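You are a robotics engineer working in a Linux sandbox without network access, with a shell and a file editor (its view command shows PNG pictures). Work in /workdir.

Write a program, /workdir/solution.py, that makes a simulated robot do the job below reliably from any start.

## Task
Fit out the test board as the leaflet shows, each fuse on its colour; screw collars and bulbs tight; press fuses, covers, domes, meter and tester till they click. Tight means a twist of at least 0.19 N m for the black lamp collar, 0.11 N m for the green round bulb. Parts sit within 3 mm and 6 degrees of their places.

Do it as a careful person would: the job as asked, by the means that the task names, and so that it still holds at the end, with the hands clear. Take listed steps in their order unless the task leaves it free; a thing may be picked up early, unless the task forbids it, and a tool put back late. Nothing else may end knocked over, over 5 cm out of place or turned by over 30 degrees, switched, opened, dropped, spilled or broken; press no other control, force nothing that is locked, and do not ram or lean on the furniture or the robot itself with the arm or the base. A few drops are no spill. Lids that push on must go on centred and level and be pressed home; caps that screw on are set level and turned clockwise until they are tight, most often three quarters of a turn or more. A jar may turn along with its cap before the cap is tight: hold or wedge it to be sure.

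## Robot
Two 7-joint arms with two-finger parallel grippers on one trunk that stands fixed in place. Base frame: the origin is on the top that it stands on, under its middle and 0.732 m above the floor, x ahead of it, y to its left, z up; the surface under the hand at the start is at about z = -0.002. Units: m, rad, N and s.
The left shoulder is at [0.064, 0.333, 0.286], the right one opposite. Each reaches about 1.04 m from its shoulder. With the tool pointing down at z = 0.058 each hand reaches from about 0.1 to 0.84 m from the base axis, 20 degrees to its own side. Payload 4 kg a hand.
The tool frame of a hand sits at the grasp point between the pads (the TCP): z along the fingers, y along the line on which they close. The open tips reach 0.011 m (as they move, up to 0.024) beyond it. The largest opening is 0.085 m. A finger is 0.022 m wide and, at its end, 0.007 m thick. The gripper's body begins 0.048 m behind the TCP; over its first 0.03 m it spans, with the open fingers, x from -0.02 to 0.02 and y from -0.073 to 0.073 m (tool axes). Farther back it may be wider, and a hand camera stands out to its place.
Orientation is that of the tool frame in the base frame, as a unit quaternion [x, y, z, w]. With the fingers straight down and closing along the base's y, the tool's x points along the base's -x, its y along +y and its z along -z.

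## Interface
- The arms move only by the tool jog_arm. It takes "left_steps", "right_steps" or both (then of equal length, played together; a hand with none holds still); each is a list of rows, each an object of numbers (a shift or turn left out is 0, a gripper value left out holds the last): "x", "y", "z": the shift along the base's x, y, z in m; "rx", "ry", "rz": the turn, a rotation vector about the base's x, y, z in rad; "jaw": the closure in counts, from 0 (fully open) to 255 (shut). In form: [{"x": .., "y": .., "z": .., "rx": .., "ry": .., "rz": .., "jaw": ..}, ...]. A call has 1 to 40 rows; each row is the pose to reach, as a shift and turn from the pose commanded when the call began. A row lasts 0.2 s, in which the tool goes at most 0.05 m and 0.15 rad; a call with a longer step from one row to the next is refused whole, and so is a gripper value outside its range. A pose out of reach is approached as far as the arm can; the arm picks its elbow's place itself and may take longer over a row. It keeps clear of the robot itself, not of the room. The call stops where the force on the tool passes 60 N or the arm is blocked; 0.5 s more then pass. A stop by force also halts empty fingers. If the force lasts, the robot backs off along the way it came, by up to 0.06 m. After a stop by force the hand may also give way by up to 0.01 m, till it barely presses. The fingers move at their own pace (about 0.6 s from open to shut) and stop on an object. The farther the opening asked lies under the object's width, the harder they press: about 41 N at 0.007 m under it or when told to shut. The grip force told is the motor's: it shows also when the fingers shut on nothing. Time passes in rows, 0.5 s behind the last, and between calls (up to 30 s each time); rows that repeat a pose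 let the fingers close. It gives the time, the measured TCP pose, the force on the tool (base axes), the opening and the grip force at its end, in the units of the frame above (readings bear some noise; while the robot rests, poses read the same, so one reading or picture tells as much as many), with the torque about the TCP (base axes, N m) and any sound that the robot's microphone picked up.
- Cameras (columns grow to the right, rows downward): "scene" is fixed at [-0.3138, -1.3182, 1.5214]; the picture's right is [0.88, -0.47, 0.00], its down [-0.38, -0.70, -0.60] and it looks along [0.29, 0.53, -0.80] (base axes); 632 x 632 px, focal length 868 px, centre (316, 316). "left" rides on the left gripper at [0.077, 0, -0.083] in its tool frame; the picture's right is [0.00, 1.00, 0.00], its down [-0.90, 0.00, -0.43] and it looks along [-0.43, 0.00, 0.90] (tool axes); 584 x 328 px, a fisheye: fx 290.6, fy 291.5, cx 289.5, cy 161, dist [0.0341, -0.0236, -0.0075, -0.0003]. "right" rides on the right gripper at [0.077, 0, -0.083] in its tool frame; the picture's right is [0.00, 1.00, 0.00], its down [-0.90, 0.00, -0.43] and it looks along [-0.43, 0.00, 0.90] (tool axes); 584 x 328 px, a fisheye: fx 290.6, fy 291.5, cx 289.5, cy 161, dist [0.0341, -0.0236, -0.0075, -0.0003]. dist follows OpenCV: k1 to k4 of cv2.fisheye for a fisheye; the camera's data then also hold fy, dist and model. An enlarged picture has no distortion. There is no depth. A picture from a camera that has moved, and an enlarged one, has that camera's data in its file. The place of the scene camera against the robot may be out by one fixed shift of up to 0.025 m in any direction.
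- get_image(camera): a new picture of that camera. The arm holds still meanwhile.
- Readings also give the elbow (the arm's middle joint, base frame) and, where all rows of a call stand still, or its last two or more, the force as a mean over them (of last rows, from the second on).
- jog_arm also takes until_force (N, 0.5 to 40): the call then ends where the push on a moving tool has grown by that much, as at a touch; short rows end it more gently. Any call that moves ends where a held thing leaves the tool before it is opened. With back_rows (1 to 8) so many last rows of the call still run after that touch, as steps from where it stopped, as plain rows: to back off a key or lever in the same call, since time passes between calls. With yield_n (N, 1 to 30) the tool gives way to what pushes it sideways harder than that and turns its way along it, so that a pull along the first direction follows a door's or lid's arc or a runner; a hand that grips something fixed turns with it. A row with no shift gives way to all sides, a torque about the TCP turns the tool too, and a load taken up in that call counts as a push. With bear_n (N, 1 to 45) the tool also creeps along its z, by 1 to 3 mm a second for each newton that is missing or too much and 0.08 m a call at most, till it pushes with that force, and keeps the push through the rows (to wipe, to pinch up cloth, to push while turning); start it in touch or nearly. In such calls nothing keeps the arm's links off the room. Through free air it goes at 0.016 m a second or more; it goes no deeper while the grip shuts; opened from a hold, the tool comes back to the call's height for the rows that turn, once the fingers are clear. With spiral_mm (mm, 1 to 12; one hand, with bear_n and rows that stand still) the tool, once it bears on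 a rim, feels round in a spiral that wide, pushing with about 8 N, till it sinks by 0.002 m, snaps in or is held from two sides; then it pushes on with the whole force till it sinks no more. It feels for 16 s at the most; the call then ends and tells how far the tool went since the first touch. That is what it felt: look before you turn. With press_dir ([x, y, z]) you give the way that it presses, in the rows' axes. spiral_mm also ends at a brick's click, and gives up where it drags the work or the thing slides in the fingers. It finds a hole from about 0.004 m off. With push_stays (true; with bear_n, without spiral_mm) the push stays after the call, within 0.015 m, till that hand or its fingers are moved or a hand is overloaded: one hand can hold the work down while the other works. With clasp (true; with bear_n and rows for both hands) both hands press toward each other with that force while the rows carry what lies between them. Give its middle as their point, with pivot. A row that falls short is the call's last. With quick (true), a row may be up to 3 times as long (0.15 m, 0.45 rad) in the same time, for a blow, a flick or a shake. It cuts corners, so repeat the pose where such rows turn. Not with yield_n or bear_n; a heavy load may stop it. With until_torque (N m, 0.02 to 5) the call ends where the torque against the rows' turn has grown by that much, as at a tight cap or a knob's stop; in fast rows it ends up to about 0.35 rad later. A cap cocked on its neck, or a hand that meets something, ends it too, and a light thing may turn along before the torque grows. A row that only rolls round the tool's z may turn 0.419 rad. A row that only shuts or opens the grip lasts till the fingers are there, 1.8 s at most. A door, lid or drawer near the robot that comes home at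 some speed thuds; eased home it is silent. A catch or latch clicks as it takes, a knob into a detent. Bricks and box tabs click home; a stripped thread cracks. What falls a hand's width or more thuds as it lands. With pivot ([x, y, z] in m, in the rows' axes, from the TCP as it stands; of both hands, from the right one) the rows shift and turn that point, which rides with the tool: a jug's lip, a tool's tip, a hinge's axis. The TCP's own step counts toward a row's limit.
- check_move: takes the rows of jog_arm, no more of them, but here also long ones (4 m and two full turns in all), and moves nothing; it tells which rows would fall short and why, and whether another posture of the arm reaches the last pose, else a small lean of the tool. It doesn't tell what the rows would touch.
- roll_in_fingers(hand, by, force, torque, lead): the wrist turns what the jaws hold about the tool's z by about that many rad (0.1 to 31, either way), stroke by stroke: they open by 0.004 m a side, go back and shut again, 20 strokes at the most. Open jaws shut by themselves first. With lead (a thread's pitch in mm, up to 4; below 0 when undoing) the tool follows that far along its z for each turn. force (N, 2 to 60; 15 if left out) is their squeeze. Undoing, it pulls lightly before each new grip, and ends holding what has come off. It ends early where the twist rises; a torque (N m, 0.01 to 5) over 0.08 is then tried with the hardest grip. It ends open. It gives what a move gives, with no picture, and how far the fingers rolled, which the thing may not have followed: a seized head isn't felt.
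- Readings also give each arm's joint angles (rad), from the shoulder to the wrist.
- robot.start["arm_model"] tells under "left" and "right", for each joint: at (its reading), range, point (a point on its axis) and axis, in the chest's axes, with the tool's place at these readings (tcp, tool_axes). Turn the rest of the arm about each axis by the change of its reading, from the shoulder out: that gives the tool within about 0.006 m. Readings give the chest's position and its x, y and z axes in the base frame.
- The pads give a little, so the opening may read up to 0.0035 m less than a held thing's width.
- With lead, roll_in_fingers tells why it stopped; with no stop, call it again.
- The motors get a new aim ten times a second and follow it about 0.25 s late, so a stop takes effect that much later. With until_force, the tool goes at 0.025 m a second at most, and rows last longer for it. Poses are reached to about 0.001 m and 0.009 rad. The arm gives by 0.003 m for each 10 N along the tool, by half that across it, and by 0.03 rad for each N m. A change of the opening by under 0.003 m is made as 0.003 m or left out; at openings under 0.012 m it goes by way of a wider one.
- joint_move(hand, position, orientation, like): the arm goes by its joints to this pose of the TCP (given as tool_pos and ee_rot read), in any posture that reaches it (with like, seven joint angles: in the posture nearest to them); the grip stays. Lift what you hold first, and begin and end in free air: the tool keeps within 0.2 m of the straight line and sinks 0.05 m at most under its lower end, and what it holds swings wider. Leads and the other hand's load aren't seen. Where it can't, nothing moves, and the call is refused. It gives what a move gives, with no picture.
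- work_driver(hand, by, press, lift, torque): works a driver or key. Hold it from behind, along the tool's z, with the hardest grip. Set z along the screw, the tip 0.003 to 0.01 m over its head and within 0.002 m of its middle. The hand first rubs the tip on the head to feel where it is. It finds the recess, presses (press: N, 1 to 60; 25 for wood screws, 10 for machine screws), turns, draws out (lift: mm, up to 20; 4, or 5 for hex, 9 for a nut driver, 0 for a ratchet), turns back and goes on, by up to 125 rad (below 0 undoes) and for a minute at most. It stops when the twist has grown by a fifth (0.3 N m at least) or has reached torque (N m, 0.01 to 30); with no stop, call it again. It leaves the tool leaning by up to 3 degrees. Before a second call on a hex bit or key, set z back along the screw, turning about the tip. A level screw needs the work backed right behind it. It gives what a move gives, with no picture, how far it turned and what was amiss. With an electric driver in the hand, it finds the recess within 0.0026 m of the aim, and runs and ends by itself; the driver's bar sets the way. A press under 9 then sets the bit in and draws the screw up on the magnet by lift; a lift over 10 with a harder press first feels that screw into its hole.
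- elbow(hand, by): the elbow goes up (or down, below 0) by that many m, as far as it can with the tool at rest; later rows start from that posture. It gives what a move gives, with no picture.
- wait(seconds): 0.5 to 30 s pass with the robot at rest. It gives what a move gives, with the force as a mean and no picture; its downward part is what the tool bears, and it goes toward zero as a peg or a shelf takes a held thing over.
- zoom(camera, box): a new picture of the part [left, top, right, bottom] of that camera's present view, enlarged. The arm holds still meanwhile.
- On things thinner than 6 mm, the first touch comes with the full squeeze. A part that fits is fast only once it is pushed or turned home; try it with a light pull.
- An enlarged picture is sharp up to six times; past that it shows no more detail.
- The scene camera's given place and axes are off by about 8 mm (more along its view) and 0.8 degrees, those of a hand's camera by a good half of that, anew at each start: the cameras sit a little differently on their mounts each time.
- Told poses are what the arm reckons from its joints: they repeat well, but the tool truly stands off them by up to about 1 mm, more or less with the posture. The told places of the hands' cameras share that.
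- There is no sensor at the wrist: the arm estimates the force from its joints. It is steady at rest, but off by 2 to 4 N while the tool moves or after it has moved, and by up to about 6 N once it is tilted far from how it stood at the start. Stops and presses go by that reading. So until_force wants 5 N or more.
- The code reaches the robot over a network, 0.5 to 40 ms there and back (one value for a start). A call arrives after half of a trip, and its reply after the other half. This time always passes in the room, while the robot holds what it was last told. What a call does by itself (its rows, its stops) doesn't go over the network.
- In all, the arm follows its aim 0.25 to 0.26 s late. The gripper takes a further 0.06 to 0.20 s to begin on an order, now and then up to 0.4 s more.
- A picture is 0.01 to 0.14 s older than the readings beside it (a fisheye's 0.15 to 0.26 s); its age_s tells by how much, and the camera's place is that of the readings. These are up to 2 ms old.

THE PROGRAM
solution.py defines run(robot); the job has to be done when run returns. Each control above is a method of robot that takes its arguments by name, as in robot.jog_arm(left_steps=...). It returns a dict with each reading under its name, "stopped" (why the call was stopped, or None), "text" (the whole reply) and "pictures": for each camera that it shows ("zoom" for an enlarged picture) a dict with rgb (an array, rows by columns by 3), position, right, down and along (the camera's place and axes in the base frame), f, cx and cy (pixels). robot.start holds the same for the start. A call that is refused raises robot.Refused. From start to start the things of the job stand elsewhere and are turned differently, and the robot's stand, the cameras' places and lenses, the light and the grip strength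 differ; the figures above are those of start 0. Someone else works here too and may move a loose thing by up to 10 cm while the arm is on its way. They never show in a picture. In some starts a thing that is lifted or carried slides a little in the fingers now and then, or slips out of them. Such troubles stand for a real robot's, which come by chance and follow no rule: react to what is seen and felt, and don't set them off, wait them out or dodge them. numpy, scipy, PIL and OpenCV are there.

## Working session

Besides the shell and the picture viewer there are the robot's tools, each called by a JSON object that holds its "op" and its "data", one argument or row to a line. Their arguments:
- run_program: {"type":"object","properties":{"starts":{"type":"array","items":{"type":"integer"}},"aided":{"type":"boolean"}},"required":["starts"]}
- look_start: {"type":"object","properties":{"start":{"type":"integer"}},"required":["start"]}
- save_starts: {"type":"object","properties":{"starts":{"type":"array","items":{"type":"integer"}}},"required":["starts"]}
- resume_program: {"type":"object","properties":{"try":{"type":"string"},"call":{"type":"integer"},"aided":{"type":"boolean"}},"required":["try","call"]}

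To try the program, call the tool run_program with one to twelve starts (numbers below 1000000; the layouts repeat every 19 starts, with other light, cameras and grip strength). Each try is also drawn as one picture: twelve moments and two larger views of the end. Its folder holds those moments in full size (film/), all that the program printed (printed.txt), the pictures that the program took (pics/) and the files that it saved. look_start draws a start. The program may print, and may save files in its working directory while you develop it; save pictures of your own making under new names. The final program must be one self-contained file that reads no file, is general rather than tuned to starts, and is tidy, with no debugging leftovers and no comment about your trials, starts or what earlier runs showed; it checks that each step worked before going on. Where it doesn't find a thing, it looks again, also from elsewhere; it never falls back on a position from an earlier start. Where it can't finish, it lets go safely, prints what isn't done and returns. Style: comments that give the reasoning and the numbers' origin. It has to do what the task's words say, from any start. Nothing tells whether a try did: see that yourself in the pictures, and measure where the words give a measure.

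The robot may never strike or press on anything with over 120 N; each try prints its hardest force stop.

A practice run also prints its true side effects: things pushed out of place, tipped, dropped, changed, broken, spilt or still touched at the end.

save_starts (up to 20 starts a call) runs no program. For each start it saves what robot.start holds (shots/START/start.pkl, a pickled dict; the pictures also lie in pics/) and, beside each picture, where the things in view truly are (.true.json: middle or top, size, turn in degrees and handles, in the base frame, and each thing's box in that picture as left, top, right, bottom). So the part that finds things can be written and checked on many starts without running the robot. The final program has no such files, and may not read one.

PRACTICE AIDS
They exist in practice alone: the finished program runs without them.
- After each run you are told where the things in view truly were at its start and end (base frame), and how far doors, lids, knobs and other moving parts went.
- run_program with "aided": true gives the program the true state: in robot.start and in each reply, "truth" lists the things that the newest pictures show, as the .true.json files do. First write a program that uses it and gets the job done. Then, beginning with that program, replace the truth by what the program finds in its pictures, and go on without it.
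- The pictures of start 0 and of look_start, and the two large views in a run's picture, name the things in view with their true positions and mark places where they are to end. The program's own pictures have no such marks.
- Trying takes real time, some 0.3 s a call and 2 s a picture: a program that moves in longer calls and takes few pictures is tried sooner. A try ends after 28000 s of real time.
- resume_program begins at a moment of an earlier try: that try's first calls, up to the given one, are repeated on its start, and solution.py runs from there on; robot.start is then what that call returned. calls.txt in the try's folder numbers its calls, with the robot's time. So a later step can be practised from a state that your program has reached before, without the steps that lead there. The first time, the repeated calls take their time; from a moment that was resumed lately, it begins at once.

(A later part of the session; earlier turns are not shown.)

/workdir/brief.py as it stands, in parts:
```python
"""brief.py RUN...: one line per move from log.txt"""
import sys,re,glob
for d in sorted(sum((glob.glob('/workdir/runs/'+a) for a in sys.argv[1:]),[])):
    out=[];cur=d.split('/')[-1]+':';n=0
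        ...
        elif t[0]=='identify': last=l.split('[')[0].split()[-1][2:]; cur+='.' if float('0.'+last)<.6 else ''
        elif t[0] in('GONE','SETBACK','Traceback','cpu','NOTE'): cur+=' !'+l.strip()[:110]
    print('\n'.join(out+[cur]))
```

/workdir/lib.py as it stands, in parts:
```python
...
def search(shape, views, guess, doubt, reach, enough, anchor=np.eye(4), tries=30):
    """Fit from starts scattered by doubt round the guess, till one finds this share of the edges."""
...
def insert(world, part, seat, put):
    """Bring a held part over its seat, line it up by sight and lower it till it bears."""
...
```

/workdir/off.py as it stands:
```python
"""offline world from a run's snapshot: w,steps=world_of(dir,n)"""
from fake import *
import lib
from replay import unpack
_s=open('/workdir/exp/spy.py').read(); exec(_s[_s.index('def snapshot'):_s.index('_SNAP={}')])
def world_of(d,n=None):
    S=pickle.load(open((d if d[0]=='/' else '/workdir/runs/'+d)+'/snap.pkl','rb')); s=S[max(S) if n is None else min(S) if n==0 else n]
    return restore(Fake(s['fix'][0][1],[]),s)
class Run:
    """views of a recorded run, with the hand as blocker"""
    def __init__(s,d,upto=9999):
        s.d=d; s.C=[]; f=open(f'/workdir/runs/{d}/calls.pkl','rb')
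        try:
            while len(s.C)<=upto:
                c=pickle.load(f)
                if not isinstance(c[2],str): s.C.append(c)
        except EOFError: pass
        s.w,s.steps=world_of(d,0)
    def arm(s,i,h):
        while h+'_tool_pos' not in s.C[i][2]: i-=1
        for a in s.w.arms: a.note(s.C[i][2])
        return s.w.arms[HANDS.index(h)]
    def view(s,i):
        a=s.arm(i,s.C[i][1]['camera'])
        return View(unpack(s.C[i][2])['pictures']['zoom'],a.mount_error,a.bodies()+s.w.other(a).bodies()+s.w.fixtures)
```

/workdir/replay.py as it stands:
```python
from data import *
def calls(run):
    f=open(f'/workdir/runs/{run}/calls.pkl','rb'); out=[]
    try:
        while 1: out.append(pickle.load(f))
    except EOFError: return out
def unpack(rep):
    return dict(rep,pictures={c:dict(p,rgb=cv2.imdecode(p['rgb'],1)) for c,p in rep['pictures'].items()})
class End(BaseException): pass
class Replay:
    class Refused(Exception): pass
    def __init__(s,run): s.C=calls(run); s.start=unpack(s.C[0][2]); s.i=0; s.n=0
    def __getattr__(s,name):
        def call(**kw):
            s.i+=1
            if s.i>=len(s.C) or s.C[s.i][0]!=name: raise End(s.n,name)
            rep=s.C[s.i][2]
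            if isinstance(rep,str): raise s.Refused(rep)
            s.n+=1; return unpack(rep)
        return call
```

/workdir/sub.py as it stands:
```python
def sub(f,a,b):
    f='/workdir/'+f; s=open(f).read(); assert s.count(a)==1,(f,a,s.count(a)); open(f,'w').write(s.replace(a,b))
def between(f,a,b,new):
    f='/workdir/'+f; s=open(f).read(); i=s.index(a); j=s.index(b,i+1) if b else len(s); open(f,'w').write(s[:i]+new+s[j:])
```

{"op": "run_program", "data": {
  "starts": [114,117,119,121,122,125,126,131]
}}

```text
start 114: the program ran to its end; ended at 241 s after 119 calls; force stops 0; side effects: none; picture: runs/018_start114/film.png
truly, at the start (base frame, m): porcelain tumbler switch middle [0.432, 0.023, 0.015], turned -7.0 degrees; porcelain lamp holder middle [0.081, -0.424, 0.01], turned -74.0 degrees; porcelain tumbler switch middle [0.258, -0.05, 0.015], turned 76.0 degrees; porcelain lamp holder middle [0.141, -0.833, 0.01], turned 19.0 degrees; red cartridge fuse middle [0.033, -0.132, 0.005], turned 97.0 degrees; yellow cartridge fuse middle [0.175, -0.092, 0.005], turned 133.0 degrees; blue cartridge fuse middle [0.024, -0.086, 0.005], turned 94.0 degrees; porcelain fuse cover middle [0.426, -0.315, 0.01], turned -91.0 degrees; porcelain fuse cover middle [0.528, -0.154, 0.01], turned 41.0 degrees; porcelain fuse cover middle [0.099, 0.087, 0.01], turned 114.0 degrees; brown switch dome middle [0.279, 0.039, 0.007], turned 41.0 degrees; brown switch dome middle [0.341, -0.748, 0.007], turned 118.0 degrees; square volt meter middle [0.589, -0.045, 0.011], turned -169.0 degrees; orange socket tester middle [0.264, -0.844, 0.016], turned -110.0 degrees; black lamp collar middle [0.152, -0.67, 0.009], turned 49.0 degrees; black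 lamp collar middle [0.496, -0.751, 0.009], turned -15.0 degrees
truly, at the end (base frame, m): porcelain tumbler switch middle [0.432, 0.023, 0.015], turned -7.0 degrees; porcelain lamp holder middle [0.081, -0.424, 0.01], turned -74.0 degrees; porcelain tumbler switch middle [0.258, -0.05, 0.015], turned 76.0 degrees; porcelain lamp holder middle [0.141, -0.833, 0.01], turned 19.0 degrees; red cartridge fuse middle [0.216, -0.203, 0.031], turned 91.0 degrees; yellow cartridge fuse middle [0.217, -0.261, 0.031], turned -89.0 degrees; blue cartridge fuse middle [0.024, -0.086, 0.005], turned 94.0 degrees; porcelain fuse cover middle [0.426, -0.315, 0.01], turned -91.0 degrees; porcelain fuse cover middle [0.528, -0.154, 0.01], turned 41.0 degrees; porcelain fuse cover middle [0.099, 0.087, 0.01], turned 114.0 degrees; brown switch dome middle [0.279, 0.039, 0.007], turned 41.0 degrees; brown switch dome middle [0.341, -0.748, 0.007], turned 118.0 degrees; square volt meter middle [0.589, -0.045, 0.011], turned -169.0 degrees; orange socket tester middle [0.264, -0.844, 0.016], turned -110.0 degrees; black lamp collar middle [0.152, -0.67, 0.009], turned 49.0 degrees; black lamp collar middle [0.496, -0.751, 0.009], turned -15.0 degrees
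Trying again: no blue fuse can be got at
Trying again: no blue fuse can be got at
Trying again: no blue fuse can be got at
Trying again: no blue fuse can be got at
Trying again: no blue fuse can be got at
Trying again: no blue fuse can be got at
Trying again: no blue fuse can be got at
Trying again: no blue fuse can be got at
Trying again: no blue fuse can be got at
Trying again: no blue fuse can be got at
Trying again: no blue fuse can be got at
Trying again: no blue fuse can be got at
Trying again: no blue fuse can be got at
Trying again: no blue fuse can be got at
Trying again: no blue fuse can be got at
Trying again: no blue fuse can be got at
Trying again: no blue fuse can be got at
Trying again: no blue fuse can be got at
Trying again: no blue fuse can be got at
Trying again: no blue fuse can be got at
Giving up: a blue fuse could not be found or fitted
Not done: blue fuse, fuse cover, fuse cover, fuse cover, switch, switch, switch dome, switch dome, meter, tester, lamp holder, lamp holder, lamp collar, lamp collar, bulb, bulb

start 117: the program ran to its end; ended at 942 s after 543 calls; force stops 0; side effects: none; picture: runs/018_start117/film.png
truly, at the start (base frame, m): porcelain tumbler switch middle [0.433, -0.486, 0.017], turned 35.0 degrees; porcelain lamp holder middle [0.395, -0.959, 0.012], turned -171.0 degrees; porcelain tumbler switch middle [0.514, -0.204, 0.017], turned -124.0 degrees; porcelain lamp holder middle [0.236, -0.9, 0.012], turned -100.0 degrees; red cartridge fuse middle [0.174, -0.129, 0.007], turned 64.0 degrees; yellow cartridge fuse middle [0.447, -0.126, 0.007], turned -74.0 degrees; blue cartridge fuse middle [0.242, -0.08, 0.007], turned 84.0 degrees; porcelain fuse cover middle [0.313, -0.211, 0.012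], turned 97.0 degrees; porcelain fuse cover middle [0.431, -0.025, 0.012], turned -143.0 degrees; porcelain fuse cover middle [0.06, -0.098, 0.012], turned -14.0 degrees; brown switch dome middle [0.46, -0.392, 0.009], turned -15.0 degrees; brown switch dome middle [0.191, -1.04, 0.009], turned -38.0 degrees; square volt meter middle [0.555, -0.376, 0.013], turned -73.0 degrees; orange socket tester middle [0.328, -0.886, 0.018], turned 141.0 degrees; black lamp collar middle [-0.02, -0.935, 0.011], turned -77.0 degrees; black lamp collar middle [0.091, -0.816, 0.011], turned 156.0 degrees
truly, at the end (base frame, m): porcelain tumbler switch middle [0.202, -0.644, 0.041], turned 86.0 degrees; porcelain lamp holder middle [0.313, -0.567, 0.036], turned -155.0 degrees; porcelain tumbler switch middle [0.209, -0.558, 0.041], turned 87.0 degrees; porcelain lamp holder middle [0.236, -0.9, 0.012], turned -100.0 degrees; red cartridge fuse middle [0.226, -0.357, 0.034], turned 85.0 degrees; yellow cartridge fuse middle [0.22, -0.415, 0.033], turned -95.0 degrees; blue cartridge fuse middle [0.215, -0.473, 0.033], turned 85.0 degrees; porcelain fuse cover middle [0.225, -0.357, 0.037], turned 85.0 degrees; porcelain fuse cover middle [0.221, -0.415, 0.037], turned 85.0 degrees; porcelain fuse cover middle [0.216, -0.473, 0.037], turned -95.0 degrees; brown switch dome middle [0.209, -0.559, 0.034], turned -64.0 degrees; brown switch dome middle [0.202, -0.644, 0.034], turned -29.0 degrees; square volt meter middle [0.328, -0.38, 0.031], turned -95.0 degrees; orange socket tester middle [0.322, -0.465, 0.04], turned -95.0 degrees; black lamp collar middle [-0.02, -0.935, 0.011], turned -77.0 degrees; black lamp collar middle [0.091, -0.816, 0.011], turned 156.0 degrees
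Trying again: the fuse cover did not click
Trying again: the fuse cover is not where it was
Trying again: the fuse cover did not click
Trying again: the fuse cover did not click
Trying again: the fuse cover did not click
Trying again: the fuse cover did not click
Trying again: the fuse cover is not where it was
Trying again: the fuse cover is not where it was
Trying again: the fuse cover is not where it was
Trying again: the fuse cover is not where it was
Trying again: the fuse cover is not where it was
Trying again: no lamp holder can be got at
Trying again: no lamp holder can be got at
Trying again: no lamp holder can be got at
Trying again: no lamp holder can be got at
Trying again: no lamp holder can be got at
Trying again: no lamp holder can be got at
Trying again: no lamp holder can be got at
Trying again: no lamp holder can be got at
Trying again: no lamp holder can be got at
Trying again: no lamp holder can be got at
Trying again: no lamp holder can be got at
Trying again: no lamp holder can be got at
Trying again: no lamp holder can be got at
Trying again: no lamp holder can be got at
Trying again: no lamp holder can be got at
Giving up: a lamp holder could not be found or fitted
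Not done: lamp holder, lamp collar, lamp collar, bulb, bulb

start 119: the program ran to its end; ended at 1021 s after 487 calls; force stops 0; side effects: none; picture: runs/018_start119/film.png
truly, at the start (base frame, m): porcelain tumbler switch middle [0.551, 0.163, 0.015], turned 2.0 degrees; porcelain lamp holder middle [0.244, -0.341, 0.01], turned -27.0 degrees; porcelain tumbler switch middle [0.535, 0.294, 0.015], turned 52.0 degrees; porcelain lamp holder middle [0.264, -0.465, 0.01], turned 94.0 degrees; red cartridge fuse middle [0.454, 0.389, 0.006], turned 56.0 degrees; yellow cartridge fuse middle [0.292, 0.47, 0.006], turned -175.0 degrees; blue cartridge fuse middle [0.186, 0.195, 0.006], turned 143.0 degrees; porcelain fuse cover middle [0.351, 0.407, 0.011], turned -30.0 degrees; porcelain fuse cover middle [0.176, 0.337, 0.011], turned -31.0 degrees; porcelain fuse cover middle [0.63, 0.39, 0.011], turned 100.0 degrees; brown switch dome middle [0.574, 0.49, 0.008], turned 53.0 degrees; brown switch dome middle [0.363, -0.301, 0.008], turned 149.0 degrees; square volt meter middle [0.508, 0.093, 0.011], turned 87.0 degrees; orange socket tester middle [0.183, -0.039, 0.017], turned -92.0 degrees; black lamp collar middle [0.525, -0.404, 0.01], turned -151.0 degrees; black lamp collar middle [0.132, -0.139, 0.01], turned -107.0 degrees
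truly, at the end (base frame, m): porcelain tumbler switch middle [0.264, -0.069, 0.039], turned -103.0 degrees; porcelain lamp holder middle [0.384, -0.009, 0.034], turned 7.0 degrees; porcelain tumbler switch middle [0.283, 0.015, 0.039], turned -102.0 degrees; porcelain lamp holder middle [0.365, -0.092, 0.034], turned 155.0 degrees; red cartridge fuse middle [0.328, 0.212, 0.032], turned 77.0 degrees; yellow cartridge fuse middle [0.315, 0.155, 0.032], turned 77.0 degrees; blue cartridge fuse middle [0.302, 0.099, 0.032], turned 77.0 degrees; porcelain fuse cover middle [0.327, 0.212, 0.035], turned -102.0 degrees; porcelain fuse cover middle [0.314, 0.155, 0.035], turned 77.0 degrees; porcelain fuse cover middle [0.302, 0.099, 0.035], turned 77.0 degrees; brown switch dome middle [0.283, 0.015, 0.032], turned -82.0 degrees; brown switch dome middle [0.264, -0.069, 0.032], turned -175.0 degrees; square volt meter middle [0.425, 0.174, 0.029], turned -103.0 degrees; orange socket tester middle [0.407, 0.091, 0.038], turned -103.0 degrees; black lamp collar middle [0.384, -0.008, 0.034], turned -26.0 degrees; black lamp collar middle [0.365, -0.092, 0.034], turned -86.0 degrees
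Trying again: the fuse cover did not click
Trying again: the fuse cover did not click
Trying again: the fuse cover is not where it was
Trying again: a move was cut short: stopped (left hand): the held thing left the tool; the commanded pose is now the measured one
Trying again: a move was cut short: stopped (right hand): the held thing left the tool; the commanded pose is now the measured one
Trying again: no bulb can be got at
Trying again: no bulb can be got at
Trying again: no bulb can be got at
Trying again: no bulb can be got at
Trying again: no bulb can be got at
Trying again: no bulb can be got at
Trying again: no bulb can be got at
Trying again: no bulb can be got at
Trying again: no bulb can be got at
Trying again: no bulb can be got at
Trying again: no bulb can be got at
Trying again: no bulb can be got at
Trying again: no bulb can be got at
Trying again: no bulb can be got at
Trying again: no bulb can be got at
Giving up: a bulb could not be found or fitted
Not done: bulb

start 121: the program ran to its end; ended at 1268 s after 631 calls; force stops 0; side effects: none; picture: runs/018_start121/film.png
truly, at the start (base frame, m): porcelain tumbler switch middle [0.467, 0.412, 0.017], turned -59.0 degrees; porcelain lamp holder middle [0.546, -0.603, 0.012], turned -5.0 degrees; porcelain tumbler switch middle [0.558, 0.109, 0.017], turned -127.0 degrees; porcelain lamp holder middle [0.133, -0.225, 0.012], turned -93.0 degrees; red cartridge fuse middle [0.169, 0.253, 0.007], turned -38.0 degrees; yellow cartridge fuse middle [0.34, 0.188, 0.007], turned -74.0 degrees; blue cartridge fuse middle [0.18, 0.181, 0.007], turned 118.0 degrees; porcelain fuse cover middle [0.556, 0.336, 0.012], turned -142.0 degrees; porcelain fuse cover middle [0.551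, 0.236, 0.012], turned 31.0 degrees; porcelain fuse cover middle [0.449, 0.204, 0.012], turned 10.0 degrees; brown switch dome middle [0.302, 0.332, 0.009], turned -73.0 degrees; brown switch dome middle [0.616, -0.511, 0.009], turned -106.0 degrees; square volt meter middle [0.4, 0.305, 0.013], turned 157.0 degrees; orange socket tester middle [0.492, -0.466, 0.018], turned -151.0 degrees; black lamp collar middle [0.503, -0.157, 0.011], turned 164.0 degrees; black lamp collar middle [0.42, -0.468, 0.011], turned -85.0 degrees
truly, at the end (base frame, m): porcelain tumbler switch middle [0.27, -0.152, 0.041], turned -85.0 degrees; porcelain lamp holder middle [0.373, -0.143, 0.036], turned 56.0 degrees; porcelain tumbler switch middle [0.278, -0.237, 0.041], turned 94.0 degrees; porcelain lamp holder middle [0.382, -0.229, 0.036], turned -89.0 degrees; red cartridge fuse middle [0.255, 0.05, 0.033], turned 95.0 degrees; yellow cartridge fuse middle [0.259, -0.008, 0.033], turned -85.0 degrees; blue cartridge fuse middle [0.263, -0.066, 0.033], turned 95.0 degrees; porcelain fuse cover middle [0.254, 0.05, 0.036], turned -86.0 degrees; porcelain fuse cover middle [0.259, -0.008, 0.036], turned -85.0 degrees; porcelain fuse cover middle [0.264, -0.066, 0.036], turned -86.0 degrees; brown switch dome middle [0.271, -0.153, 0.033], turned -16.0 degrees; brown switch dome middle [0.278, -0.237, 0.033], turned -105.0 degrees; square volt meter middle [0.359, 0.043, 0.031], turned -85.0 degrees; orange socket tester middle [0.367, -0.042, 0.04], turned -85.0 degrees; black lamp collar middle [0.381, -0.229, 0.035], turned 21.0 degrees; black lamp collar middle [0.374, -0.143, 0.035], turned -35.0 degrees
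Trying again: the red fuse is not where it was
Trying again: the switch dome did not click
Trying again: the switch dome did not click
Trying again: the switch dome did not click
Trying again: the switch dome did not click
Trying again: the switch dome did not click
Trying again: the switch dome did not click
Trying again: no bulb can be got at
Trying again: no bulb can be got at
Trying again: no bulb can be got at
Trying again: no bulb can be got at
Trying again: no bulb can be got at
Trying again: no bulb can be got at
Trying again: no bulb can be got at
Trying again: no bulb can be got at
Trying again: no bulb can be got at
Trying again: no bulb can be got at
Trying again: no bulb can be got at
Trying again: no bulb can be got at
Trying again: no bulb can be got at
Trying again: no bulb can be got at
Trying again: no bulb can be got at
Giving up: a bulb could not be found or fitted
Not done: bulb

start 122: the program ran to its end; ended at 1136 s after 679 calls; force stops 0; side effects: none; picture: runs/018_start122/film.png
truly, at the start (base frame, m): porcelain tumbler switch middle [0.546, -0.071, 0.012], turned -24.0 degrees; porcelain lamp holder middle [0.21, -0.839, 0.007], turned 110.0 degrees; porcelain tumbler switch middle [0.457, -0.034, 0.012], turned 65.0 degrees; porcelain lamp holder middle [0.429, -0.648, 0.007], turned 72.0 degrees; red cartridge fuse middle [0.441, 0.186, 0.003], turned -44.0 degrees; yellow cartridge fuse middle [0.119, -0.086, 0.003], turned 177.0 degrees; blue cartridge fuse middle [0.162, 0.026, 0.003], turned 161.0 degrees; porcelain fuse cover middle [0.681, -0.056, 0.007], turned 55.0 degrees; porcelain fuse cover middle [0.538, 0.152, 0.007], turned 122.0 degrees; porcelain fuse cover middle [0.341, 0.06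, 0.007], turned -38.0 degrees; brown switch dome middle [0.197, 0.119, 0.004], turned 178.0 degrees; brown switch dome middle [0.25, -0.747, 0.004], turned -107.0 degrees; square volt meter middle [0.496, -0.275, 0.008], turned -95.0 degrees; orange socket tester middle [0.272, -0.507, 0.014], turned 175.0 degrees; black lamp collar middle [0.526, -0.722, 0.006], turned 10.0 degrees; black lamp collar middle [0.257, -0.649, 0.006], turned -26.0 degrees
truly, at the end (base frame, m): porcelain tumbler switch middle [0.28, -0.427, 0.036], turned -92.0 degrees; porcelain lamp holder middle [0.21, -0.839, 0.007], turned 110.0 degrees; porcelain tumbler switch middle [0.284, -0.341, 0.036], turned 88.0 degrees; porcelain lamp holder middle [0.389, -0.346, 0.031], turned 144.0 degrees; red cartridge fuse middle [0.296, -0.139, 0.029], turned 87.0 degrees; blue cartridge fuse middle [0.289, -0.255, 0.029], turned 87.0 degrees; porcelain fuse cover middle [0.295, -0.139, 0.032], turned 87.0 degrees; porcelain fuse cover middle [0.292, -0.197, 0.032], turned 87.0 degrees; porcelain fuse cover middle [0.289, -0.255, 0.032], turned -93.0 degrees; brown switch dome middle [0.284, -0.341, 0.029], turned 158.0 degrees; brown switch dome middle [0.28, -0.427, 0.029], turned -111.0 degrees; square volt meter middle [0.398, -0.16, 0.026], turned -93.0 degrees; orange socket tester middle [0.394, -0.245, 0.036], turned -93.0 degrees; black lamp collar middle [0.526, -0.722, 0.006], turned 10.0 degrees; black lamp collar middle [0.257, -0.649, 0.006], turned -26.0 degrees; green round bulb middle [0.518, -0.405, 0.011], turned -134.0 degrees
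Trying again: the red fuse is not where it was
Trying again: the fuse cover did not click
Trying again: the fuse cover did not click
Trying again: no lamp holder can be got at
Trying again: no lamp holder can be got at
Trying again: no lamp holder can be got at
Trying again: no lamp holder can be got at
Trying again: no lamp holder can be got at
Trying again: no lamp holder can be got at
Trying again: no lamp holder can be got at
Trying again: no lamp holder can be got at
Trying again: no lamp holder can be got at
Trying again: no lamp holder can be got at
Trying again: no lamp holder can be got at
Trying again: no lamp holder can be got at
Trying again: no lamp holder can be got at
Trying again: no lamp holder can be got at
Trying again: no lamp holder can be got at
Giving up: a lamp holder could not be found or fitted
Not done: lamp holder, lamp collar, lamp collar, bulb, bulb

start 125: the program ran to its end; ended at 1122 s after 523 calls; force stops 0; side effects: none; picture: runs/018_start125/film.png
truly, at the start (base frame, m): porcelain tumbler switch middle [0.696, 0.059, 0.018], turned 137.0 degrees; porcelain lamp holder middle [0.458, -0.691, 0.013], turned -78.0 degrees; porcelain tumbler switch middle [0.231, -0.065, 0.018], turned 110.0 degrees; porcelain lamp holder middle [0.541, -0.619, 0.013], turned 16.0 degrees; red cartridge fuse middle [0.161, 0.153, 0.009], turned -145.0 degrees; yellow cartridge fuse middle [0.159, -0.327, 0.009], turned -48.0 degrees; blue cartridge fuse middle [0.143, 0.057, 0.009], turned 119.0 degrees; porcelain fuse cover middle [0.503, -0.115, 0.014], turned -170.0 degrees; porcelain fuse cover middle [0.308, -0.093, 0.014], turned -174.0 degrees; porcelain fuse cover middle [0.308, 0.04, 0.014], turned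 -51.0 degrees; brown switch dome middle [0.491, 0.06, 0.011], turned -68.0 degrees; brown switch dome middle [0.247, -0.724, 0.011], turned 82.0 degrees; square volt meter middle [0.489, -0.272, 0.014], turned 88.0 degrees; orange socket tester middle [0.525, -0.807, 0.02], turned -108.0 degrees; black lamp collar middle [0.136, -0.728, 0.013], turned -107.0 degrees; black lamp collar middle [0.442, -0.808, 0.013], turned -57.0 degrees
truly, at the end (base frame, m): porcelain tumbler switch middle [0.302, -0.471, 0.042], turned -90.0 degrees; porcelain lamp holder middle [0.406, -0.383, 0.037], turned -53.0 degrees; porcelain tumbler switch middle [0.301, -0.385, 0.042], turned 91.0 degrees; porcelain lamp holder middle [0.407, -0.47, 0.037], turned 142.0 degrees; red cartridge fuse middle [0.3, -0.183, 0.035], turned 90.0 degrees; yellow cartridge fuse middle [0.3, -0.241, 0.035], turned -90.0 degrees; blue cartridge fuse middle [0.301, -0.299, 0.035], turned 90.0 degrees; porcelain fuse cover middle [0.3, -0.183, 0.038], turned 90.0 degrees; porcelain fuse cover middle [0.3, -0.241, 0.038], turned 90.0 degrees; porcelain fuse cover middle [0.301, -0.299, 0.038], turned -89.0 degrees; brown switch dome middle [0.301, -0.385, 0.035], turned -172.0 degrees; brown switch dome middle [0.302, -0.471, 0.035], turned 100.0 degrees; square volt meter middle [0.404, -0.197, 0.033], turned -90.0 degrees; orange socket tester middle [0.405, -0.282, 0.042], turned -90.0 degrees; black lamp collar middle [0.405, -0.384, 0.037], turned -51.0 degrees; black lamp collar middle [0.406, -0.47, 0.037], turned -39.0 degrees
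Trying again: the fuse cover did not click
Trying again: the fuse cover is not where it was
Trying again: the fuse cover is not where it was
Trying again: the switch dome did not click
The board is fitted out.

start 126: the program ran to its end; ended at 1206 s after 602 calls; force stops 0; side effects: none; picture: runs/018_start126/film.png
truly, at the start (base frame, m): porcelain tumbler switch middle [0.483, -0.097, 0.018], turned -134.0 degrees; porcelain lamp holder middle [0.157, -0.343, 0.013], turned -143.0 degrees; porcelain tumbler switch middle [0.597, 0.154, 0.018], turned 134.0 degrees; porcelain lamp holder middle [0.286, -0.503, 0.013], turned -4.0 degrees; red cartridge fuse middle [0.358, 0.132, 0.008], turned -88.0 degrees; yellow cartridge fuse middle [0.456, 0.105, 0.008], turned 121.0 degrees; blue cartridge fuse middle [0.163, -0.092, 0.008], turned -133.0 degrees; porcelain fuse cover middle [0.577, 0.074, 0.013], turned 114.0 degrees; porcelain fuse cover middle [0.162, 0.155, 0.013], turned 152.0 degrees; porcelain fuse cover middle [0.501, 0.371, 0.013], turned -133.0 degrees; brown switch dome middle [0.338, 0.233, 0.01], turned 108.0 degrees; brown switch dome middle [0.508, -0.656, 0.01], turned 70.0 degrees; square volt meter middle [0.501, -0.009, 0.014], turned 98.0 degrees; orange socket tester middle [0.19, -0.227, 0.019], turned -19.0 degrees; black lamp collar middle [0.479, -0.539, 0.012], turned -138.0 degrees; black lamp collar middle [0.162, -0.544, 0.012], turned 124.0 degrees
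truly, at the end (base frame, m): porcelain tumbler switch middle [0.283, -0.293, 0.042], turned -89.0 degrees; porcelain lamp holder middle [0.387, -0.292, 0.037], turned 158.0 degrees; porcelain tumbler switch middle [0.281, -0.208, 0.042], turned 91.0 degrees; porcelain lamp holder middle [0.384, -0.205, 0.037], turned 87.0 degrees; red cartridge fuse middle [0.277, -0.005, 0.034], turned -89.0 degrees; yellow cartridge fuse middle [0.278, -0.063, 0.034], turned 91.0 degrees; blue cartridge fuse middle [0.279, -0.121, 0.034], turned -89.0 degrees; porcelain fuse cover middle [0.277, -0.005, 0.037], turned 91.0 degrees; porcelain fuse cover middle [0.278, -0.063, 0.037], turned 91.0 degrees; porcelain fuse cover middle [0.279, -0.121, 0.037], turned 91.0 degrees; brown switch dome middle [0.282, -0.293, 0.034], turned 47.0 degrees; brown switch dome middle [0.281, -0.207, 0.034], turned 161.0 degrees; square volt meter middle [0.381, -0.018, 0.032], turned -89.0 degrees; orange socket tester middle [0.383, -0.103, 0.041], turned -89.0 degrees; black lamp collar middle [0.385, -0.205, 0.036], turned -89.0 degrees; black lamp collar middle [0.386, -0.291, 0.036], turned -167.0 degrees
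Trying again: the fuse cover did not click
Trying again: the fuse cover did not click
Trying again: no clear way there
Trying again: no clear way there
Trying again: no clear way there
Trying again: no clear way there
The board is fitted out.

start 131: the program ran to its end; ended at 548 s after 320 calls; force stops 0; side effects: none; picture: runs/018_start131/film.png
truly, at the start (base frame, m): porcelain tumbler switch middle [0.139, -0.25, 0.018], turned 151.0 degrees; porcelain lamp holder middle [0.033, -0.919, 0.013], turned -92.0 degrees; porcelain tumbler switch middle [0.24, -0.336, 0.018], turned 40.0 degrees; porcelain lamp holder middle [0.021, -0.819, 0.013], turned 176.0 degrees; red cartridge fuse middle [0.335, -0.322, 0.009], turned -117.0 degrees; yellow cartridge fuse middle [0.369, -0.237, 0.009], turned 104.0 degrees; blue cartridge fuse middle [0.187, -0.14, 0.009], turned 106.0 degrees; porcelain fuse cover middle [0.427, -0.581, 0.014], turned 73.0 degrees; porcelain fuse cover middle [0.405, -0.345, 0.014], turned 178.0 degrees; porcelain fuse cover middle [0.309, -0.153, 0.014], turned -74.0 degrees; brown switch dome middle [0.566, -0.438, 0.011], turned 165.0 degrees; brown switch dome middle [0.32, -1.046, 0.011], turned -96.0 degrees; square volt meter middle [0.428, -0.673, 0.014], turned 10.0 degrees; orange socket tester middle [0.505, -1.018, 0.02], turned -85.0 degrees; black lamp collar middle [0.439, -1.091, 0.013], turned -8.0 degrees; black lamp collar middle [0.171, -1.06, 0.013], turned 64.0 degrees
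truly, at the end (base frame, m): porcelain tumbler switch middle [0.182, -0.742, 0.042], turned 85.0 degrees; porcelain lamp holder middle [0.033, -0.919, 0.013], turned -92.0 degrees; porcelain tumbler switch middle [0.19, -0.656, 0.042], turned -96.0 degrees; porcelain lamp holder middle [0.021, -0.819, 0.013], turned 176.0 degrees; red cartridge fuse middle [0.212, -0.455, 0.035], turned -96.0 degrees; yellow cartridge fuse middle [0.206, -0.513, 0.035], turned 84.0 degrees; blue cartridge fuse middle [0.2, -0.57, 0.035], turned 84.0 degrees; porcelain fuse cover middle [0.212, -0.455, 0.038], turned -96.0 degrees; porcelain fuse cover middle [0.206, -0.513, 0.038], turned -96.0 degrees; porcelain fuse cover middle [0.2, -0.57, 0.038], turned -96.0 degrees; brown switch dome middle [0.191, -0.656, 0.035], turned 114.0 degrees; brown switch dome middle [0.182, -0.741, 0.035], turned -85.0 degrees; square volt meter middle [0.314, -0.481, 0.032], turned -96.0 degrees; orange socket tester middle [0.505, -1.018, 0.02], turned -85.0 degrees; black lamp collar middle [0.439, -1.091, 0.013], turned -8.0 degrees; black lamp collar middle [0.171, -1.06, 0.013], turned 64.0 degrees
Trying again: the fuse cover did not click
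Trying again: the fuse cover did not click
Trying again: no tester can be got at
Trying again: no tester can be got at
Trying again: no tester can be got at
Trying again: no tester can be got at
Trying again: no tester can be got at
Trying again: no tester can be got at
Trying again: no tester can be got at
Trying again: no tester can be got at
Trying again: no tester can be got at
Trying again: no tester can be got at
Giving up: a tester could not be found or fitted
Not done: tester, lamp holder, lamp holder, lamp collar, lamp collar, bulb, bulb
```

```bash
cd /workdir
python3 - <<'E'
import sys; sys.path.insert(0,'/workdir')
from sub import *
sub('brief.py',"""cur+=' !'+l.strip()[:110]""","""cur+=(lambda s:'!' if cur.rstrip('!').endswith(s) else s)(' !'+l.strip().replace('SETBACK ','').replace('the ','')[:70])""")
sub('brief.py',"""    print('\\n'.join(out+[cur]))""","""    import os
    def dull(l): return not re.search(r'[!.]{2}|!|H|REF|z\\S+ h|@4| [shbi][0-6]\\d? |roll',l)
    print('\\n'.join(l if os.environ.get('ALL') else re.sub(r' [shbi]([7-9]\\d|100)','',l) for l in out+[cur] if os.environ.get('ALL') or not dull(l)).replace('fuse cover','cover').replace('switch dome','dome').replace('lamp ','').replace('. ',' '))""")
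E
python3 brief.py '018_*'
```

```text
018_start114: H +met77 +cov94. +swi76 +swi81 +fus81 +fus76 +fus8 H +col86 +tes76 +dom76 +bul78 +hol71 +col85 +hol74.. H +dom86 +cov93.. H H +cov99. +bul92*...
#95 red fuse L -18 1.73 1.65 to [-52 150.] z6.7 <snap@22> !no blue fuse can be got at!!!!!!!!!!!!!!!!!!! !NOTE giving up a blue fuse could not be found or fitted !cpu 38 real 294
018_start117: H +met85 +dom73 +cov0 +cov97.. +fus82 +fus77 +fus79 +swi8 +swi71 H +tes83 +dom66 +bul76 +bul84 +col92 +col9 +hol71 +hol77* H +cov93
#130 cover R -9 0.61 0.69 to [-52 34.] z-0.2 !cover did not click
#156 cover L 0 0.77 0.6 to [-52 150.]..... s0 !cover is not where it was H +cov0.........
#179 cover R -9 0.5 0.69 to [-52 34.] z-0.54 !cover did not click
#204 cover R -9 0.58 0.69 to [-52 34.] z-0.33 !cover did not click
#232 cover L 0 0.77 0.6 to [-52 150.]..... z-0.82 !cover did not click
#257 cover L 0 0 0.09 to None......
#265 cover R -18 1.66 1.28 to [-52 92.] z-0.61 !cover did not click
#315 cover R -45 3.37 3.03 to [-52 34.] s68 s40 !cover is not where it was H +cov98......
#327 cover R -45 3.37 3.03 to [-52 34.] s67 s40 !cover is not where it was H +cov0......
#340 cover R -45 3.37 3.03 to [-52 34.] s67 s41 !cover is not where it was H +cov0......
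#353 cover R -45 3.37 3.03 to [-52 34.] s67 s40 !cover is not where it was H +cov0......
#366 cover R -45 3.37 3.03 to [-52 34.] s67 s40 !cover is not where it was H +cov99.........
#522 holder R 0 0.33 0.01 to [ 52 -52.] s61 s64 z-1.64 !no holder can be got at!!!!!!!!!!!!!! !NOTE giving up a holder could not be found or fitted !cpu 89 real 1169
018_start119: H +met97 +dom71 +cov98 +cov99. +swi77 +swi82 +fus75 +fus74 H +col76 +bul82 +dom67 +bul77 +col84 +hol81 +hol81 H +tes89 +cov99 +fus78
#125 cover L 0 0.79 0.17 to [-52 34.] z0.24 !cover did not click
#148 cover L 0 0 0.23 to [-52 92.] z-0 !cover did not click
#167 cover L 0 0.02 0.17 to [-52 34.] s5 !cover is not where it was H +cov0.........
#261 dome L 0 0.01 0.41 to [-52 -52.]..... s68 !a move was cut short: stopped (left hand): held thing left tool; comma !NOTE lost dome [547.4 267.5  98.3] H +dom7
#339 tester R -9 0.14 0.57 to [52 50.] !a move was cut short: stopped (right hand): held thing left tool; comm !NOTE lost tester [301.8  55.6 125.5] H +tes88*
#392 holder R -9 1.18 0.55 to [ 52 -138.] s68 z-1.32
#411 collar R 0 0.52 0.16 to [ 52 -52.] z3.16 roll12.409T
#431 collar L 0 0.71 0.17 to [ 52 -138.] z4.14 roll12.252T b65
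#453 bulb L -54 1.25 3.02 to [ 52 -52.] h56 b60 h56 b65 z26.84 h67 b64 z7.57 b69 b67 roll9.285T !no bulb can be got at!!!!!!!!!!!!!! !NOTE giving up a bulb could not be found or fitted !cpu 67 real 1261
018_start121: H +met98 +cov98 +cov99 +cov95. +swi74 +swi76 +fus75 +fus78 +fus76 H +tes8 +dom88 +bul81 +bul75 +hol72 +hol74 +col83 +col88 H +dom91
#102 red fuse L -45 3.59 4.21 to [-52 150.].. s3 !red fuse is not where it was H..... +fus71
#182 cover L 0 1.08 0.05 to [-52 92.] s67 s64 z0.52 <snap@22>
#201 switch L 0 0.08 0.59 to [-52 -52.]........ z1.77
#222 switch L -9 0.96 1.14 to [ -52 -138.] b67 z1.41 b67
#241 dome R 0 0.71 0.41 to [-52 -52.] z1.6 !dome did not click
#274 dome R 0 0.11 0.41 to [-52 -52.] z1.79 !dome did not click
#301 dome L 0 0.7 0.3 to [ -52 -138.] b68 b67 z0.96 !dome did not click
#332 dome R -9 1.18 0.84 to [ -52 -138.] z1.67 !dome did not click
#361 dome R 0 0.01 0.41 to [-52 -52.] s69 z1.31 !dome did not click
#389 dome R 0 0.01 0.41 to [-52 -52.] z1.38 <snap@45> <pop@5> <snap@->
#415 dome L 0 0.7 0.3 to [ -52 -138.] b69 b68 z1.38 !dome did not click
#447 dome L 0 0.0 0.3 to [ -52 -138.] b68 b68 z1.51 <snap@34>
#528 holder L -9 1.3 0.72 to [ 52 -138.] s69 b56 z-1.03 b67
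#550 collar R 0 0.72 0.16 to [ 52 -52.] z2.83 roll12.322T
#570 collar R -9 1.12 0.62 to [ 52 -138.] b66 z4 roll12.322T
#596 bulb R 54 1.21 2.85 to [ 52 -52.].. z6.42 roll9.18T !no bulb can be got at!!!!!!!!!!!!!! !NOTE giving up a bulb could not be found or fitted !cpu 87 real 1593
018_start122: H +met91 +bul8 +dom75 +cov98 +cov99 +cov99 +swi78 +swi84 +fus77 H +col87 +bul84 +dom64 +col82 +hol72... H. +fus84 +fus8.. H.... +tes75*.............. H...................................... H.. H H................................................
#147 red fuse R 0 0.22 0.2 to [-52 150.]..... s5 !red fuse is not where it was H..... +fus8
#167 red fuse L 0 0.04 0.24 to [-52 150.]........ z7 <snap@22>
#232 cover R 0 0.0 0.18 to [-52 92.] z-0.1 !cover did not click
#251 cover R 0 0 0.21 to [-52 150.] z-0.01 !cover did not click
#285 cover R 0 1.26 0.08 to [-52 150.] s69 z14.54 z0.97 <snap@22>
#383 dome R -9 1.18 0.87 to [ -52 -138.].. z1.1 <snap@22>
#427 tester R -45 0.55 4.13 to [52 50.] b66 z12.88 b66 z12.66 b67 z10.61 <snap@22> H................................... H...................................... H.................... H....................................... H.......................... H........ H........................ H..... H...................................... H......................................... H......................... H. +hol72*.....................
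#658 holder R 0 0.06 0.05 to [ 52 -52.]..... z-0.88 !no holder can be got at!!!!!!!!!!!!!! !NOTE giving up a holder could not be found or fitted !cpu 410 real 1683
018_start125: H +dom68 +cov98 +cov94 +cov98 +swi76 +swi77 H +tes88 +col88 +bul84 +dom64 +bul87 +col88 +hol79 +hol74 H +met86 +fus88 +fus85 +fus79
#94 yellow fuse L -27 2.75 3.08 to [-52 92.] z9.98 z4.66 <snap@22>
#139 cover L 0 0.11 0.23 to [-52 150.] z-0.32 !cover did not click
#167 cover L 0 1.1 0.04 to [-52 150.] s66 s5 !cover is not where it was H....... +cov81*......
#186 cover L -45 6.07 6.32 to [-52 150.].. s40 !cover is not where it was H +cov99
#260 dome R 0 0.03 0.46 to [-52 -52.] s67 z0.96 <snap@22>
#280 dome R 0 0.16 0.37 to [ -52 -138.] z1.95 !dome did not click
#368 holder R 0 0.07 0.17 to [ 52 -52.] s62 s64 z-1.11
#402 collar R 0 0.02 0.17 to [ 52 -52.] z3.37 roll12.147T
#419 collar R 0 0.02 0.17 to [ 52 -138.] z3.9 roll12.409T
#436 bulb R -54 1.23 2.86 to [ 52 -138.] z6.82 roll9.285T
#483 bulb R 54 1.28 2.98 to [ 52 -52.] REF REF REF z6.81 roll8.936T !cpu 71 real 1370
018_start126: H +cov88 +met94 +cov91 +cov99 +swi73 +swi8 +fus75 +fus79. H +tes91 +col88 +dom86 +bul74 +hol74 +hol77 +col93 H +dom86..... +fus79 H........... H. +bul83*
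#131 cover R 0 0.04 0.19 to [-52 34.] z-0.39 !cover did not click
#159 cover R 0 0.03 1.4 to [-52 34.] z-0.7 !cover did not click
#187 cover L 0 1.77 0.04 to [-52 34.]..... s69 s69 z0.9 <snap@22>
#354 holder L -18 2.01 1.17 to [ 52 -138.] s68 s66 REF REF REF REF !no clear way there
#370 holder L -18 0 0.96 to None......
#379 holder L 0 0.0 0.27 to [ 52 -138.] s68 s64 z-0.21 i69
#396 collar R 0 0.71 0.17 to [ 52 -52.] z3.33 roll12.147T
#416 collar R -9 0.49 0.63 to [ 52 -138.] b64 z4.76 b69 roll12.147T
#456 bulb R 54 1.24 2.85 to [ 52 -52.] REF REF REF REF !no clear way there
#472 bulb R 54 0 2.86 to [ 52 -138.] REF REF REF REF !no clear way there
#485 bulb R 54 1.24 2.85 to [ 52 -52.] REF REF REF REF !no clear way there
#506 bulb R 63 0.78 3.3 to [ 52 -138.] z5.74 b65 b66 roll9.006T
#552 bulb R 54 1.24 3.0 to [ 52 -52.] z6.98 roll9.093T !cpu 74 real 1485
018_start131: H +cov75 +dom85 +cov97 +cov99 +swi84 +swi86 +fus85 +fus88 +fus86. +met89 H +col89 +dom86 +bul85 +bul96 +col88 +hol74 +hol83 H..... H +tes88
#85 yellow fuse R -9 0.49 0.97 to [-52 92.]..... z7.64 <snap@22>
#105 red fuse R -9 1.06 0.95 to [-52 150.]........ z7.27 <snap@22>
#126 cover R 0 0.16 0.21 to [-52 34.].. z-0.31 !cover did not click
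#152 cover R 0 0.04 0.21 to [-52 34.]........ z0.96 <snap@22>
#173 cover R -9 0.58 0.68 to [-52 150.].. z-0.2 !cover did not click
#220 switch R -18 0.95 1.68 to [-52 -52.]........ z-0.2
#240 switch R -27 1.41 2.17 to [ -52 -138.]..... z0.69
#261 dome R 0 0.01 0.39 to [-52 -52.].. z0.81 <snap@22>
#300 meter R 0 1.27 0.34 to [ 52 135.].. z1.56 <snap@22> !no tester can be got at!!!!!!!!! !NOTE giving up a tester could not be found or fitted !cpu 48 real 700
```

```bash
cd /workdir && grep -h REFUSED runs/018_*/log.txt | cut -c1-250 | sort | uniq -c; grep -E "^== switch dome|bear_n': (34|45)|heard|^  lowered|^  in hand" runs/018_start121/log.txt | awk '/== switch dome/{p=1} p' | head -52 | sed "s/jog_arm//; s/, 'rows': 10, 'dz': 0.0}//; s/{'bear_n'://; s/  */ /g" | cut -c1-130; grep -A1 -B1 inspect runs/018_start121/log.txt | grep inspect | head -2
```

```text
     19   # joint_move REFUSED it found no way there; nothing moved
== switch dome right lean 0 cost 0.71 0.41 to [-52. -52.]
 in hand 0.78 [ 0.57 0.06 -0.4 2.87 0.52 2.84]
 in hand 0.77 [ 0.55 -0.11 -0.21 4.38 -0.14 2.82]
 lowered [0.13 0.4 1.6 ]
 #265 462.1 r 34 [ 271.7 -150.2 40.4] F [-2.3, -2.1, 34.2] Tz 0.08 w 56.9 40.5 
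== switch dome right lean 0 cost 0 0.05 to None
 in hand 0.81 [ 1.23 -0.08 3.74 3.87 5.26 2.87]
== switch dome right lean 0 cost 0.11 0.41 to [-52. -52.]
 in hand 0.8 [-0.13 0.03 0.31 3.32 3.34 -1.92]
 in hand 0.8 [-0.49 -0.13 0.24 3.44 2.97 -1.92]
 lowered [0.35 0.08 1.79]
 #291 509.9 r 34 [ 271.3 -151.5 40.4] F [-3.4, -0.1, 32.2] Tz 0.0 w 56.9 41.0 
== switch dome right lean 0 cost 0 0.04 to None
 in hand 0.88 [ 0.11 -0.09 4.03 2.61 10.31 -2.06]
== switch dome left lean 0 cost 0.7 0.3 to [ -52. -138.]
 in hand 0.77 [ 0.34 -0.17 -0.68 0.81 4.3 1.63]
 in hand 0.77 [ 0.46 -0.22 -0.39 0.24 3.78 1.85]
 lowered [0.31 0.09 0.96]
 #321 563.1 l 34 [ 279.1 -239.5 40.7] F [-3.7, 11.2, 33.7] Tz -0.01 w 56.4 41.3 
 #322 565.6 l 45 [ 279.2 -239.5 40.7] F [-5.8, 16.3, 45.1] Tz -0.15 w 56.4 40.8 
== switch dome left lean 0 cost 0 0.02 to None
 in hand 0.81 [ 1.93 -0.04 3.85 -0.16 18.14 1.84]
== switch dome right lean -9 cost 1.18 0.84 to [ -52. -138.]
 in hand 0.85 [-0.01 -0.03 -0.08 0.54 -3.6 0.86]
 in hand 0.84 [-0.03 -0.01 0.18 0.92 -4.24 1. ]
 lowered [-0.14 -0.05 1.67]
 #351 617.0 r 34 [ 279.3 -235.9 42. ] F [-0.8, -2.4, 33.1] Tz 0.0 w 56.4 39.2 
 #352 619.5 r 45 [ 279.3 -235.9 41.9] F [-1.9, -3.0, 44.6] Tz -0.01 w 56.4 39.5 
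== switch dome right lean -9 cost 0 0.5 to None
 in hand 0.88 [ 0.5 0.03 3.1 -0.7 3.33 1.41]
== switch dome right lean 0 cost 0.01 0.41 to [-52. -52.]
 in hand 0.79 [ 0.41 -0.05 -0.43 1.12 -1.85 -0.25]
 in hand 0.79 [-0.15 0.29 -0.47 -0.24 -2.09 -0.68]
 lowered [-0.17 0.08 1.31]
 #379 668.8 r 34 [ 271.7 -150.9 40.5] F [-3.0, -0.4, 32.3] Tz -0.08 w 56.9 40.8 
 #380 671.3 r 45 [ 271.7 -150.9 40.4] F [-4.6, -1.3, 44.4] Tz 0.03 w 56.9 41.8 
== switch dome right lean 0 cost 0 0.01 to None
 in hand 0.79 [ 1.05 -0.02 3.85 1.57 4.2 -1.14]
== switch dome right lean 0 cost 0.01 0.41 to [-52. -52.]
 in hand 0.79 [ 0.13 -0.11 0.19 -0.24 -2.61 1.6 ]
 in hand 0.8 [ 0.11 -0.16 0.28 -0.71 -2.82 1.36]
 lowered [-0.14 0.05 1.38]
 #411 728.5 r 34 [ 271.6 -151.1 41.5] F [-4.1, -0.6, 33.7] Tz 0.07 w 55.9 39.4 
 #412 731.0 r 45 [ 271. -151.2 40.5] F [-3.6, -3.9, 47.7] Tz 0.16 w 55.9 40.1 heard: snap
 #413 733.5 r 5 [ 271.4 -152.2 40.7] F [0.7, -0.8, 5.4] Tz -0.02 w 55.9 39.8 heard: pop
 #414 735.2 r {'rows': 2, 'dz': 0.0} [ 271.3 -151.9 39.5] F [0.9, 0.6, 2.4] Tz -0.03 w 67.2 0.0 heard: snap
== switch dome left lean 0 cost 0.7 0.3 to [ -52. -138.]
 in hand 0.74 [-0.53 -0.31 0.19 -0.29 10.42 1.76]
 in hand 0.79 [-0.41 -0.23 0.35 -3.42 10.01 1.85]
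 lowered [ 0.22 -0.42 1.38]
 #436 774.8 l 34 [ 279. -238.8 40.8] F [-5.4, 11.3, 33.5] Tz 0.29 w 55.9 39.2 
 #437 777.3 l 45 [ 279. -238.8 40.7] F [-7.2, 15.9, 44.8] Tz 0.27 w 55.9 39.5 
  inspect 0.76 [-0.35 -0.25  2.34 -2.58  1.49 -0.71]
  inspect 0.8 [ 0.04 -0.56  2.3   0.63  4.26 -4.6 ]
```

```bash
cd /workdir && cat > exp/t13.py <<'E'
import sys; sys.path.insert(0,'/workdir')
from off import *
from replay import calls
for d in sys.argv[1:]:
    n=-1; last=None; was=0; seen=set()
    for name,kw,rep in calls(d):
        if name=='joint_move' and (isinstance(rep,str) or was):
            h=kw['hand']; q0=np.array(last[h+'_joint angles']); q1=np.array(kw['like'])
            if n not in seen: print(d[-3:],n,h[0],'from',q0,np.array(last[h+'_tool_pos'])); seen.add(n)
            print('    ','REF' if isinstance(rep,str) else 'ok ',q1,np.array(kw['position'])); was=isinstance(rep,str)
        if not isinstance(rep,str):
            n+=1
            if 'left_tool_pos' in rep: last=rep
E
python3 exp/t13.py 018_start125 018_start126 | sed 's/  */ /g'
```

```text
125 499 r from [-0.21 0.19 -0.05 1.61 -0.84 0.11 1.01] [ 0.74 -0.41 0.53]
 REF [ 0.25 0.07 -0. 1.8 -1.57 -0.67 1.14] [ 0.65 -0.38 0.54]
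 REF [ 0.23 0.18 -0.03 1.94 -1.47 -0.54 0.88] [ 0.66 -0.34 0.41]
 REF [ 0.23 0.07 -0.03 1.8 -1.52 -0.68 1.1 ] [ 0.65 -0.37 0.55]
 ok [-0.04 -0.21 -0.09 1.51 -1.17 -0.2 0.8 ] [ 0.56 -0.35 0.89]
126 369 l from [ 1.28 1.18 -0.03 0.4 -0.27 1.66 -1.28] [ 0.16 -0.34 0.15]
 REF [1.23 1.12 0. 0.61 0.32 1.4 1.58] [ 0.38 -0.29 0.13]
 REF [1.23 1.1 0. 0.49 0.31 1.53 1.62] [ 0.38 -0.29 0.18]
 REF [ 1.31 0.95 -0.06 0.43 0.02 1.62 -0.31] [ 0.22 -0.34 0.28]
 REF [ 1.07 0.78 0.08 0.54 0.17 1.48 -0.37] [ 0.47 -0.24 0.38]
126 370 l from [ 1.28 1.18 -0.03 0.4 -0.27 1.66 -1.28] [ 0.16 -0.34 0.15]
 ok [ 0.79 0.96 -0.02 0.96 -0.14 1.43 -0.66] [ 0.43 -0.11 0.12]
126 469 r from [-0.47 0.43 0.02 1.75 1.14 0.16 -0.1 ] [ 0.63 -0.68 0.3 ]
 REF [-0.47 0.32 -0. 1.99 1.66 -0.53 -0.43] [ 0.62 -0.44 0.29]
 ok [-0.49 0.31 0. 1.51 0.35 0.45 0.72] [ 0.63 -0.68 0.42]
126 470 r from [-0.49 0.31 0. 1.51 0.36 0.45 0.71] [ 0.63 -0.68 0.42]
 REF [-0.47 0.26 0. 1.87 1.25 -0.39 -0.01] [ 0.68 -0.52 0.41]
 REF [-0.47 0.26 -0. 1.87 1.26 -0.39 -0.02] [ 0.68 -0.52 0.41]
 ok [-0.49 0.29 0. 1.15 0.21 0.81 0.89] [ 0.63 -0.69 0.54]
126 471 r from [-0.5 0.29 -0.02 1.15 0.22 0.81 0.89] [ 0.63 -0.69 0.54]
 REF [-0.47 0.25 0. 1.69 1.18 -0.21 0.07] [ 0.7 -0.59 0.5 ]
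126 472 r from [-0.5 0.29 -0.02 1.15 0.22 0.81 0.89] [ 0.63 -0.69 0.54]
 ok [ 0.03 0.38 -0.12 1.58 -0.09 0.52 0.56] [ 0.69 -0.23 0.32]
126 474 r from [-0.2 -0.13 -0.04 1.14 -0.34 0.37 0.71] [ 0.57 -0.37 0.93]
 REF [ 0.4 0.2 -0.03 1.8 -1.1 -0.31 0.44] [ 0.69 -0.14 0.49]
 REF [ 0.4 0.11 -0.02 1.78 -1.17 -0.35 0.57] [ 0.68 -0.16 0.56]
 ok [-0.15 -0.04 -0. 0.87 -0.21 0.55 0.58] [ 0.57 -0.37 0.98]
126 475 r from [-0.24 -0.04 -0.07 0.86 -0.23 0.56 0.61] [ 0.57 -0.37 0.98]
 REF [ 0.43 0.15 0. 1.64 -1.11 -0.26 0.51] [ 0.7 -0.11 0.6 ]
 ok [ 0.23 0.13 -0.16 1.37 -0.42 0.33 0.35] [ 0.67 -0.05 0.66]
126 476 r from [ 0.2 0.14 -0.19 1.36 -0.41 0.33 0.34] [ 0.67 -0.05 0.66]
 REF [ 0.62 0.33 -0.08 1.91 -1.15 -0.33 0.27] [0.61 0.01 0.34]
126 477 r from [ 0.2 0.14 -0.19 1.36 -0.41 0.33 0.34] [ 0.67 -0.05 0.66]
 ok [-0.15 0.43 -0.09 1.37 -0.11 0.86 0.39] [ 0.69 -0.35 0.32]
126 497 r from [-0.46 0.43 0.04 1.75 1.12 0.15 -0.09] [ 0.63 -0.69 0.3 ]
 REF [-0.47 0.32 0. 1.98 1.66 -0.53 -0.44] [ 0.62 -0.44 0.29]
 ok [-0.49 0.31 -0. 1.51 0.36 0.45 0.71] [ 0.63 -0.69 0.42]
126 498 r from [-0.49 0.31 0. 1.51 0.37 0.45 0.7 ] [ 0.63 -0.69 0.42]
 REF [-0.47 0.26 -0. 1.87 1.25 -0.39 -0.02] [ 0.68 -0.52 0.41]
 REF [-0.47 0.26 -0. 1.87 1.26 -0.39 -0.02] [ 0.68 -0.52 0.41]
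 ok [-0.49 0.29 -0. 1.15 0.22 0.81 0.89] [ 0.63 -0.69 0.54]
126 499 r from [-0.5 0.29 -0.01 1.15 0.21 0.81 0.89] [ 0.63 -0.69 0.54]
 REF [-0.47 0.25 -0. 1.69 1.18 -0.21 0.07] [ 0.7 -0.59 0.5 ]
126 500 r from [-0.5 0.29 -0.01 1.15 0.21 0.81 0.89] [ 0.63 -0.69 0.54]
 ok [-0.51 0.8 0. 1.43 0.2 1.28 0.42] [ 0.42 -0.6 0.1 ]
```

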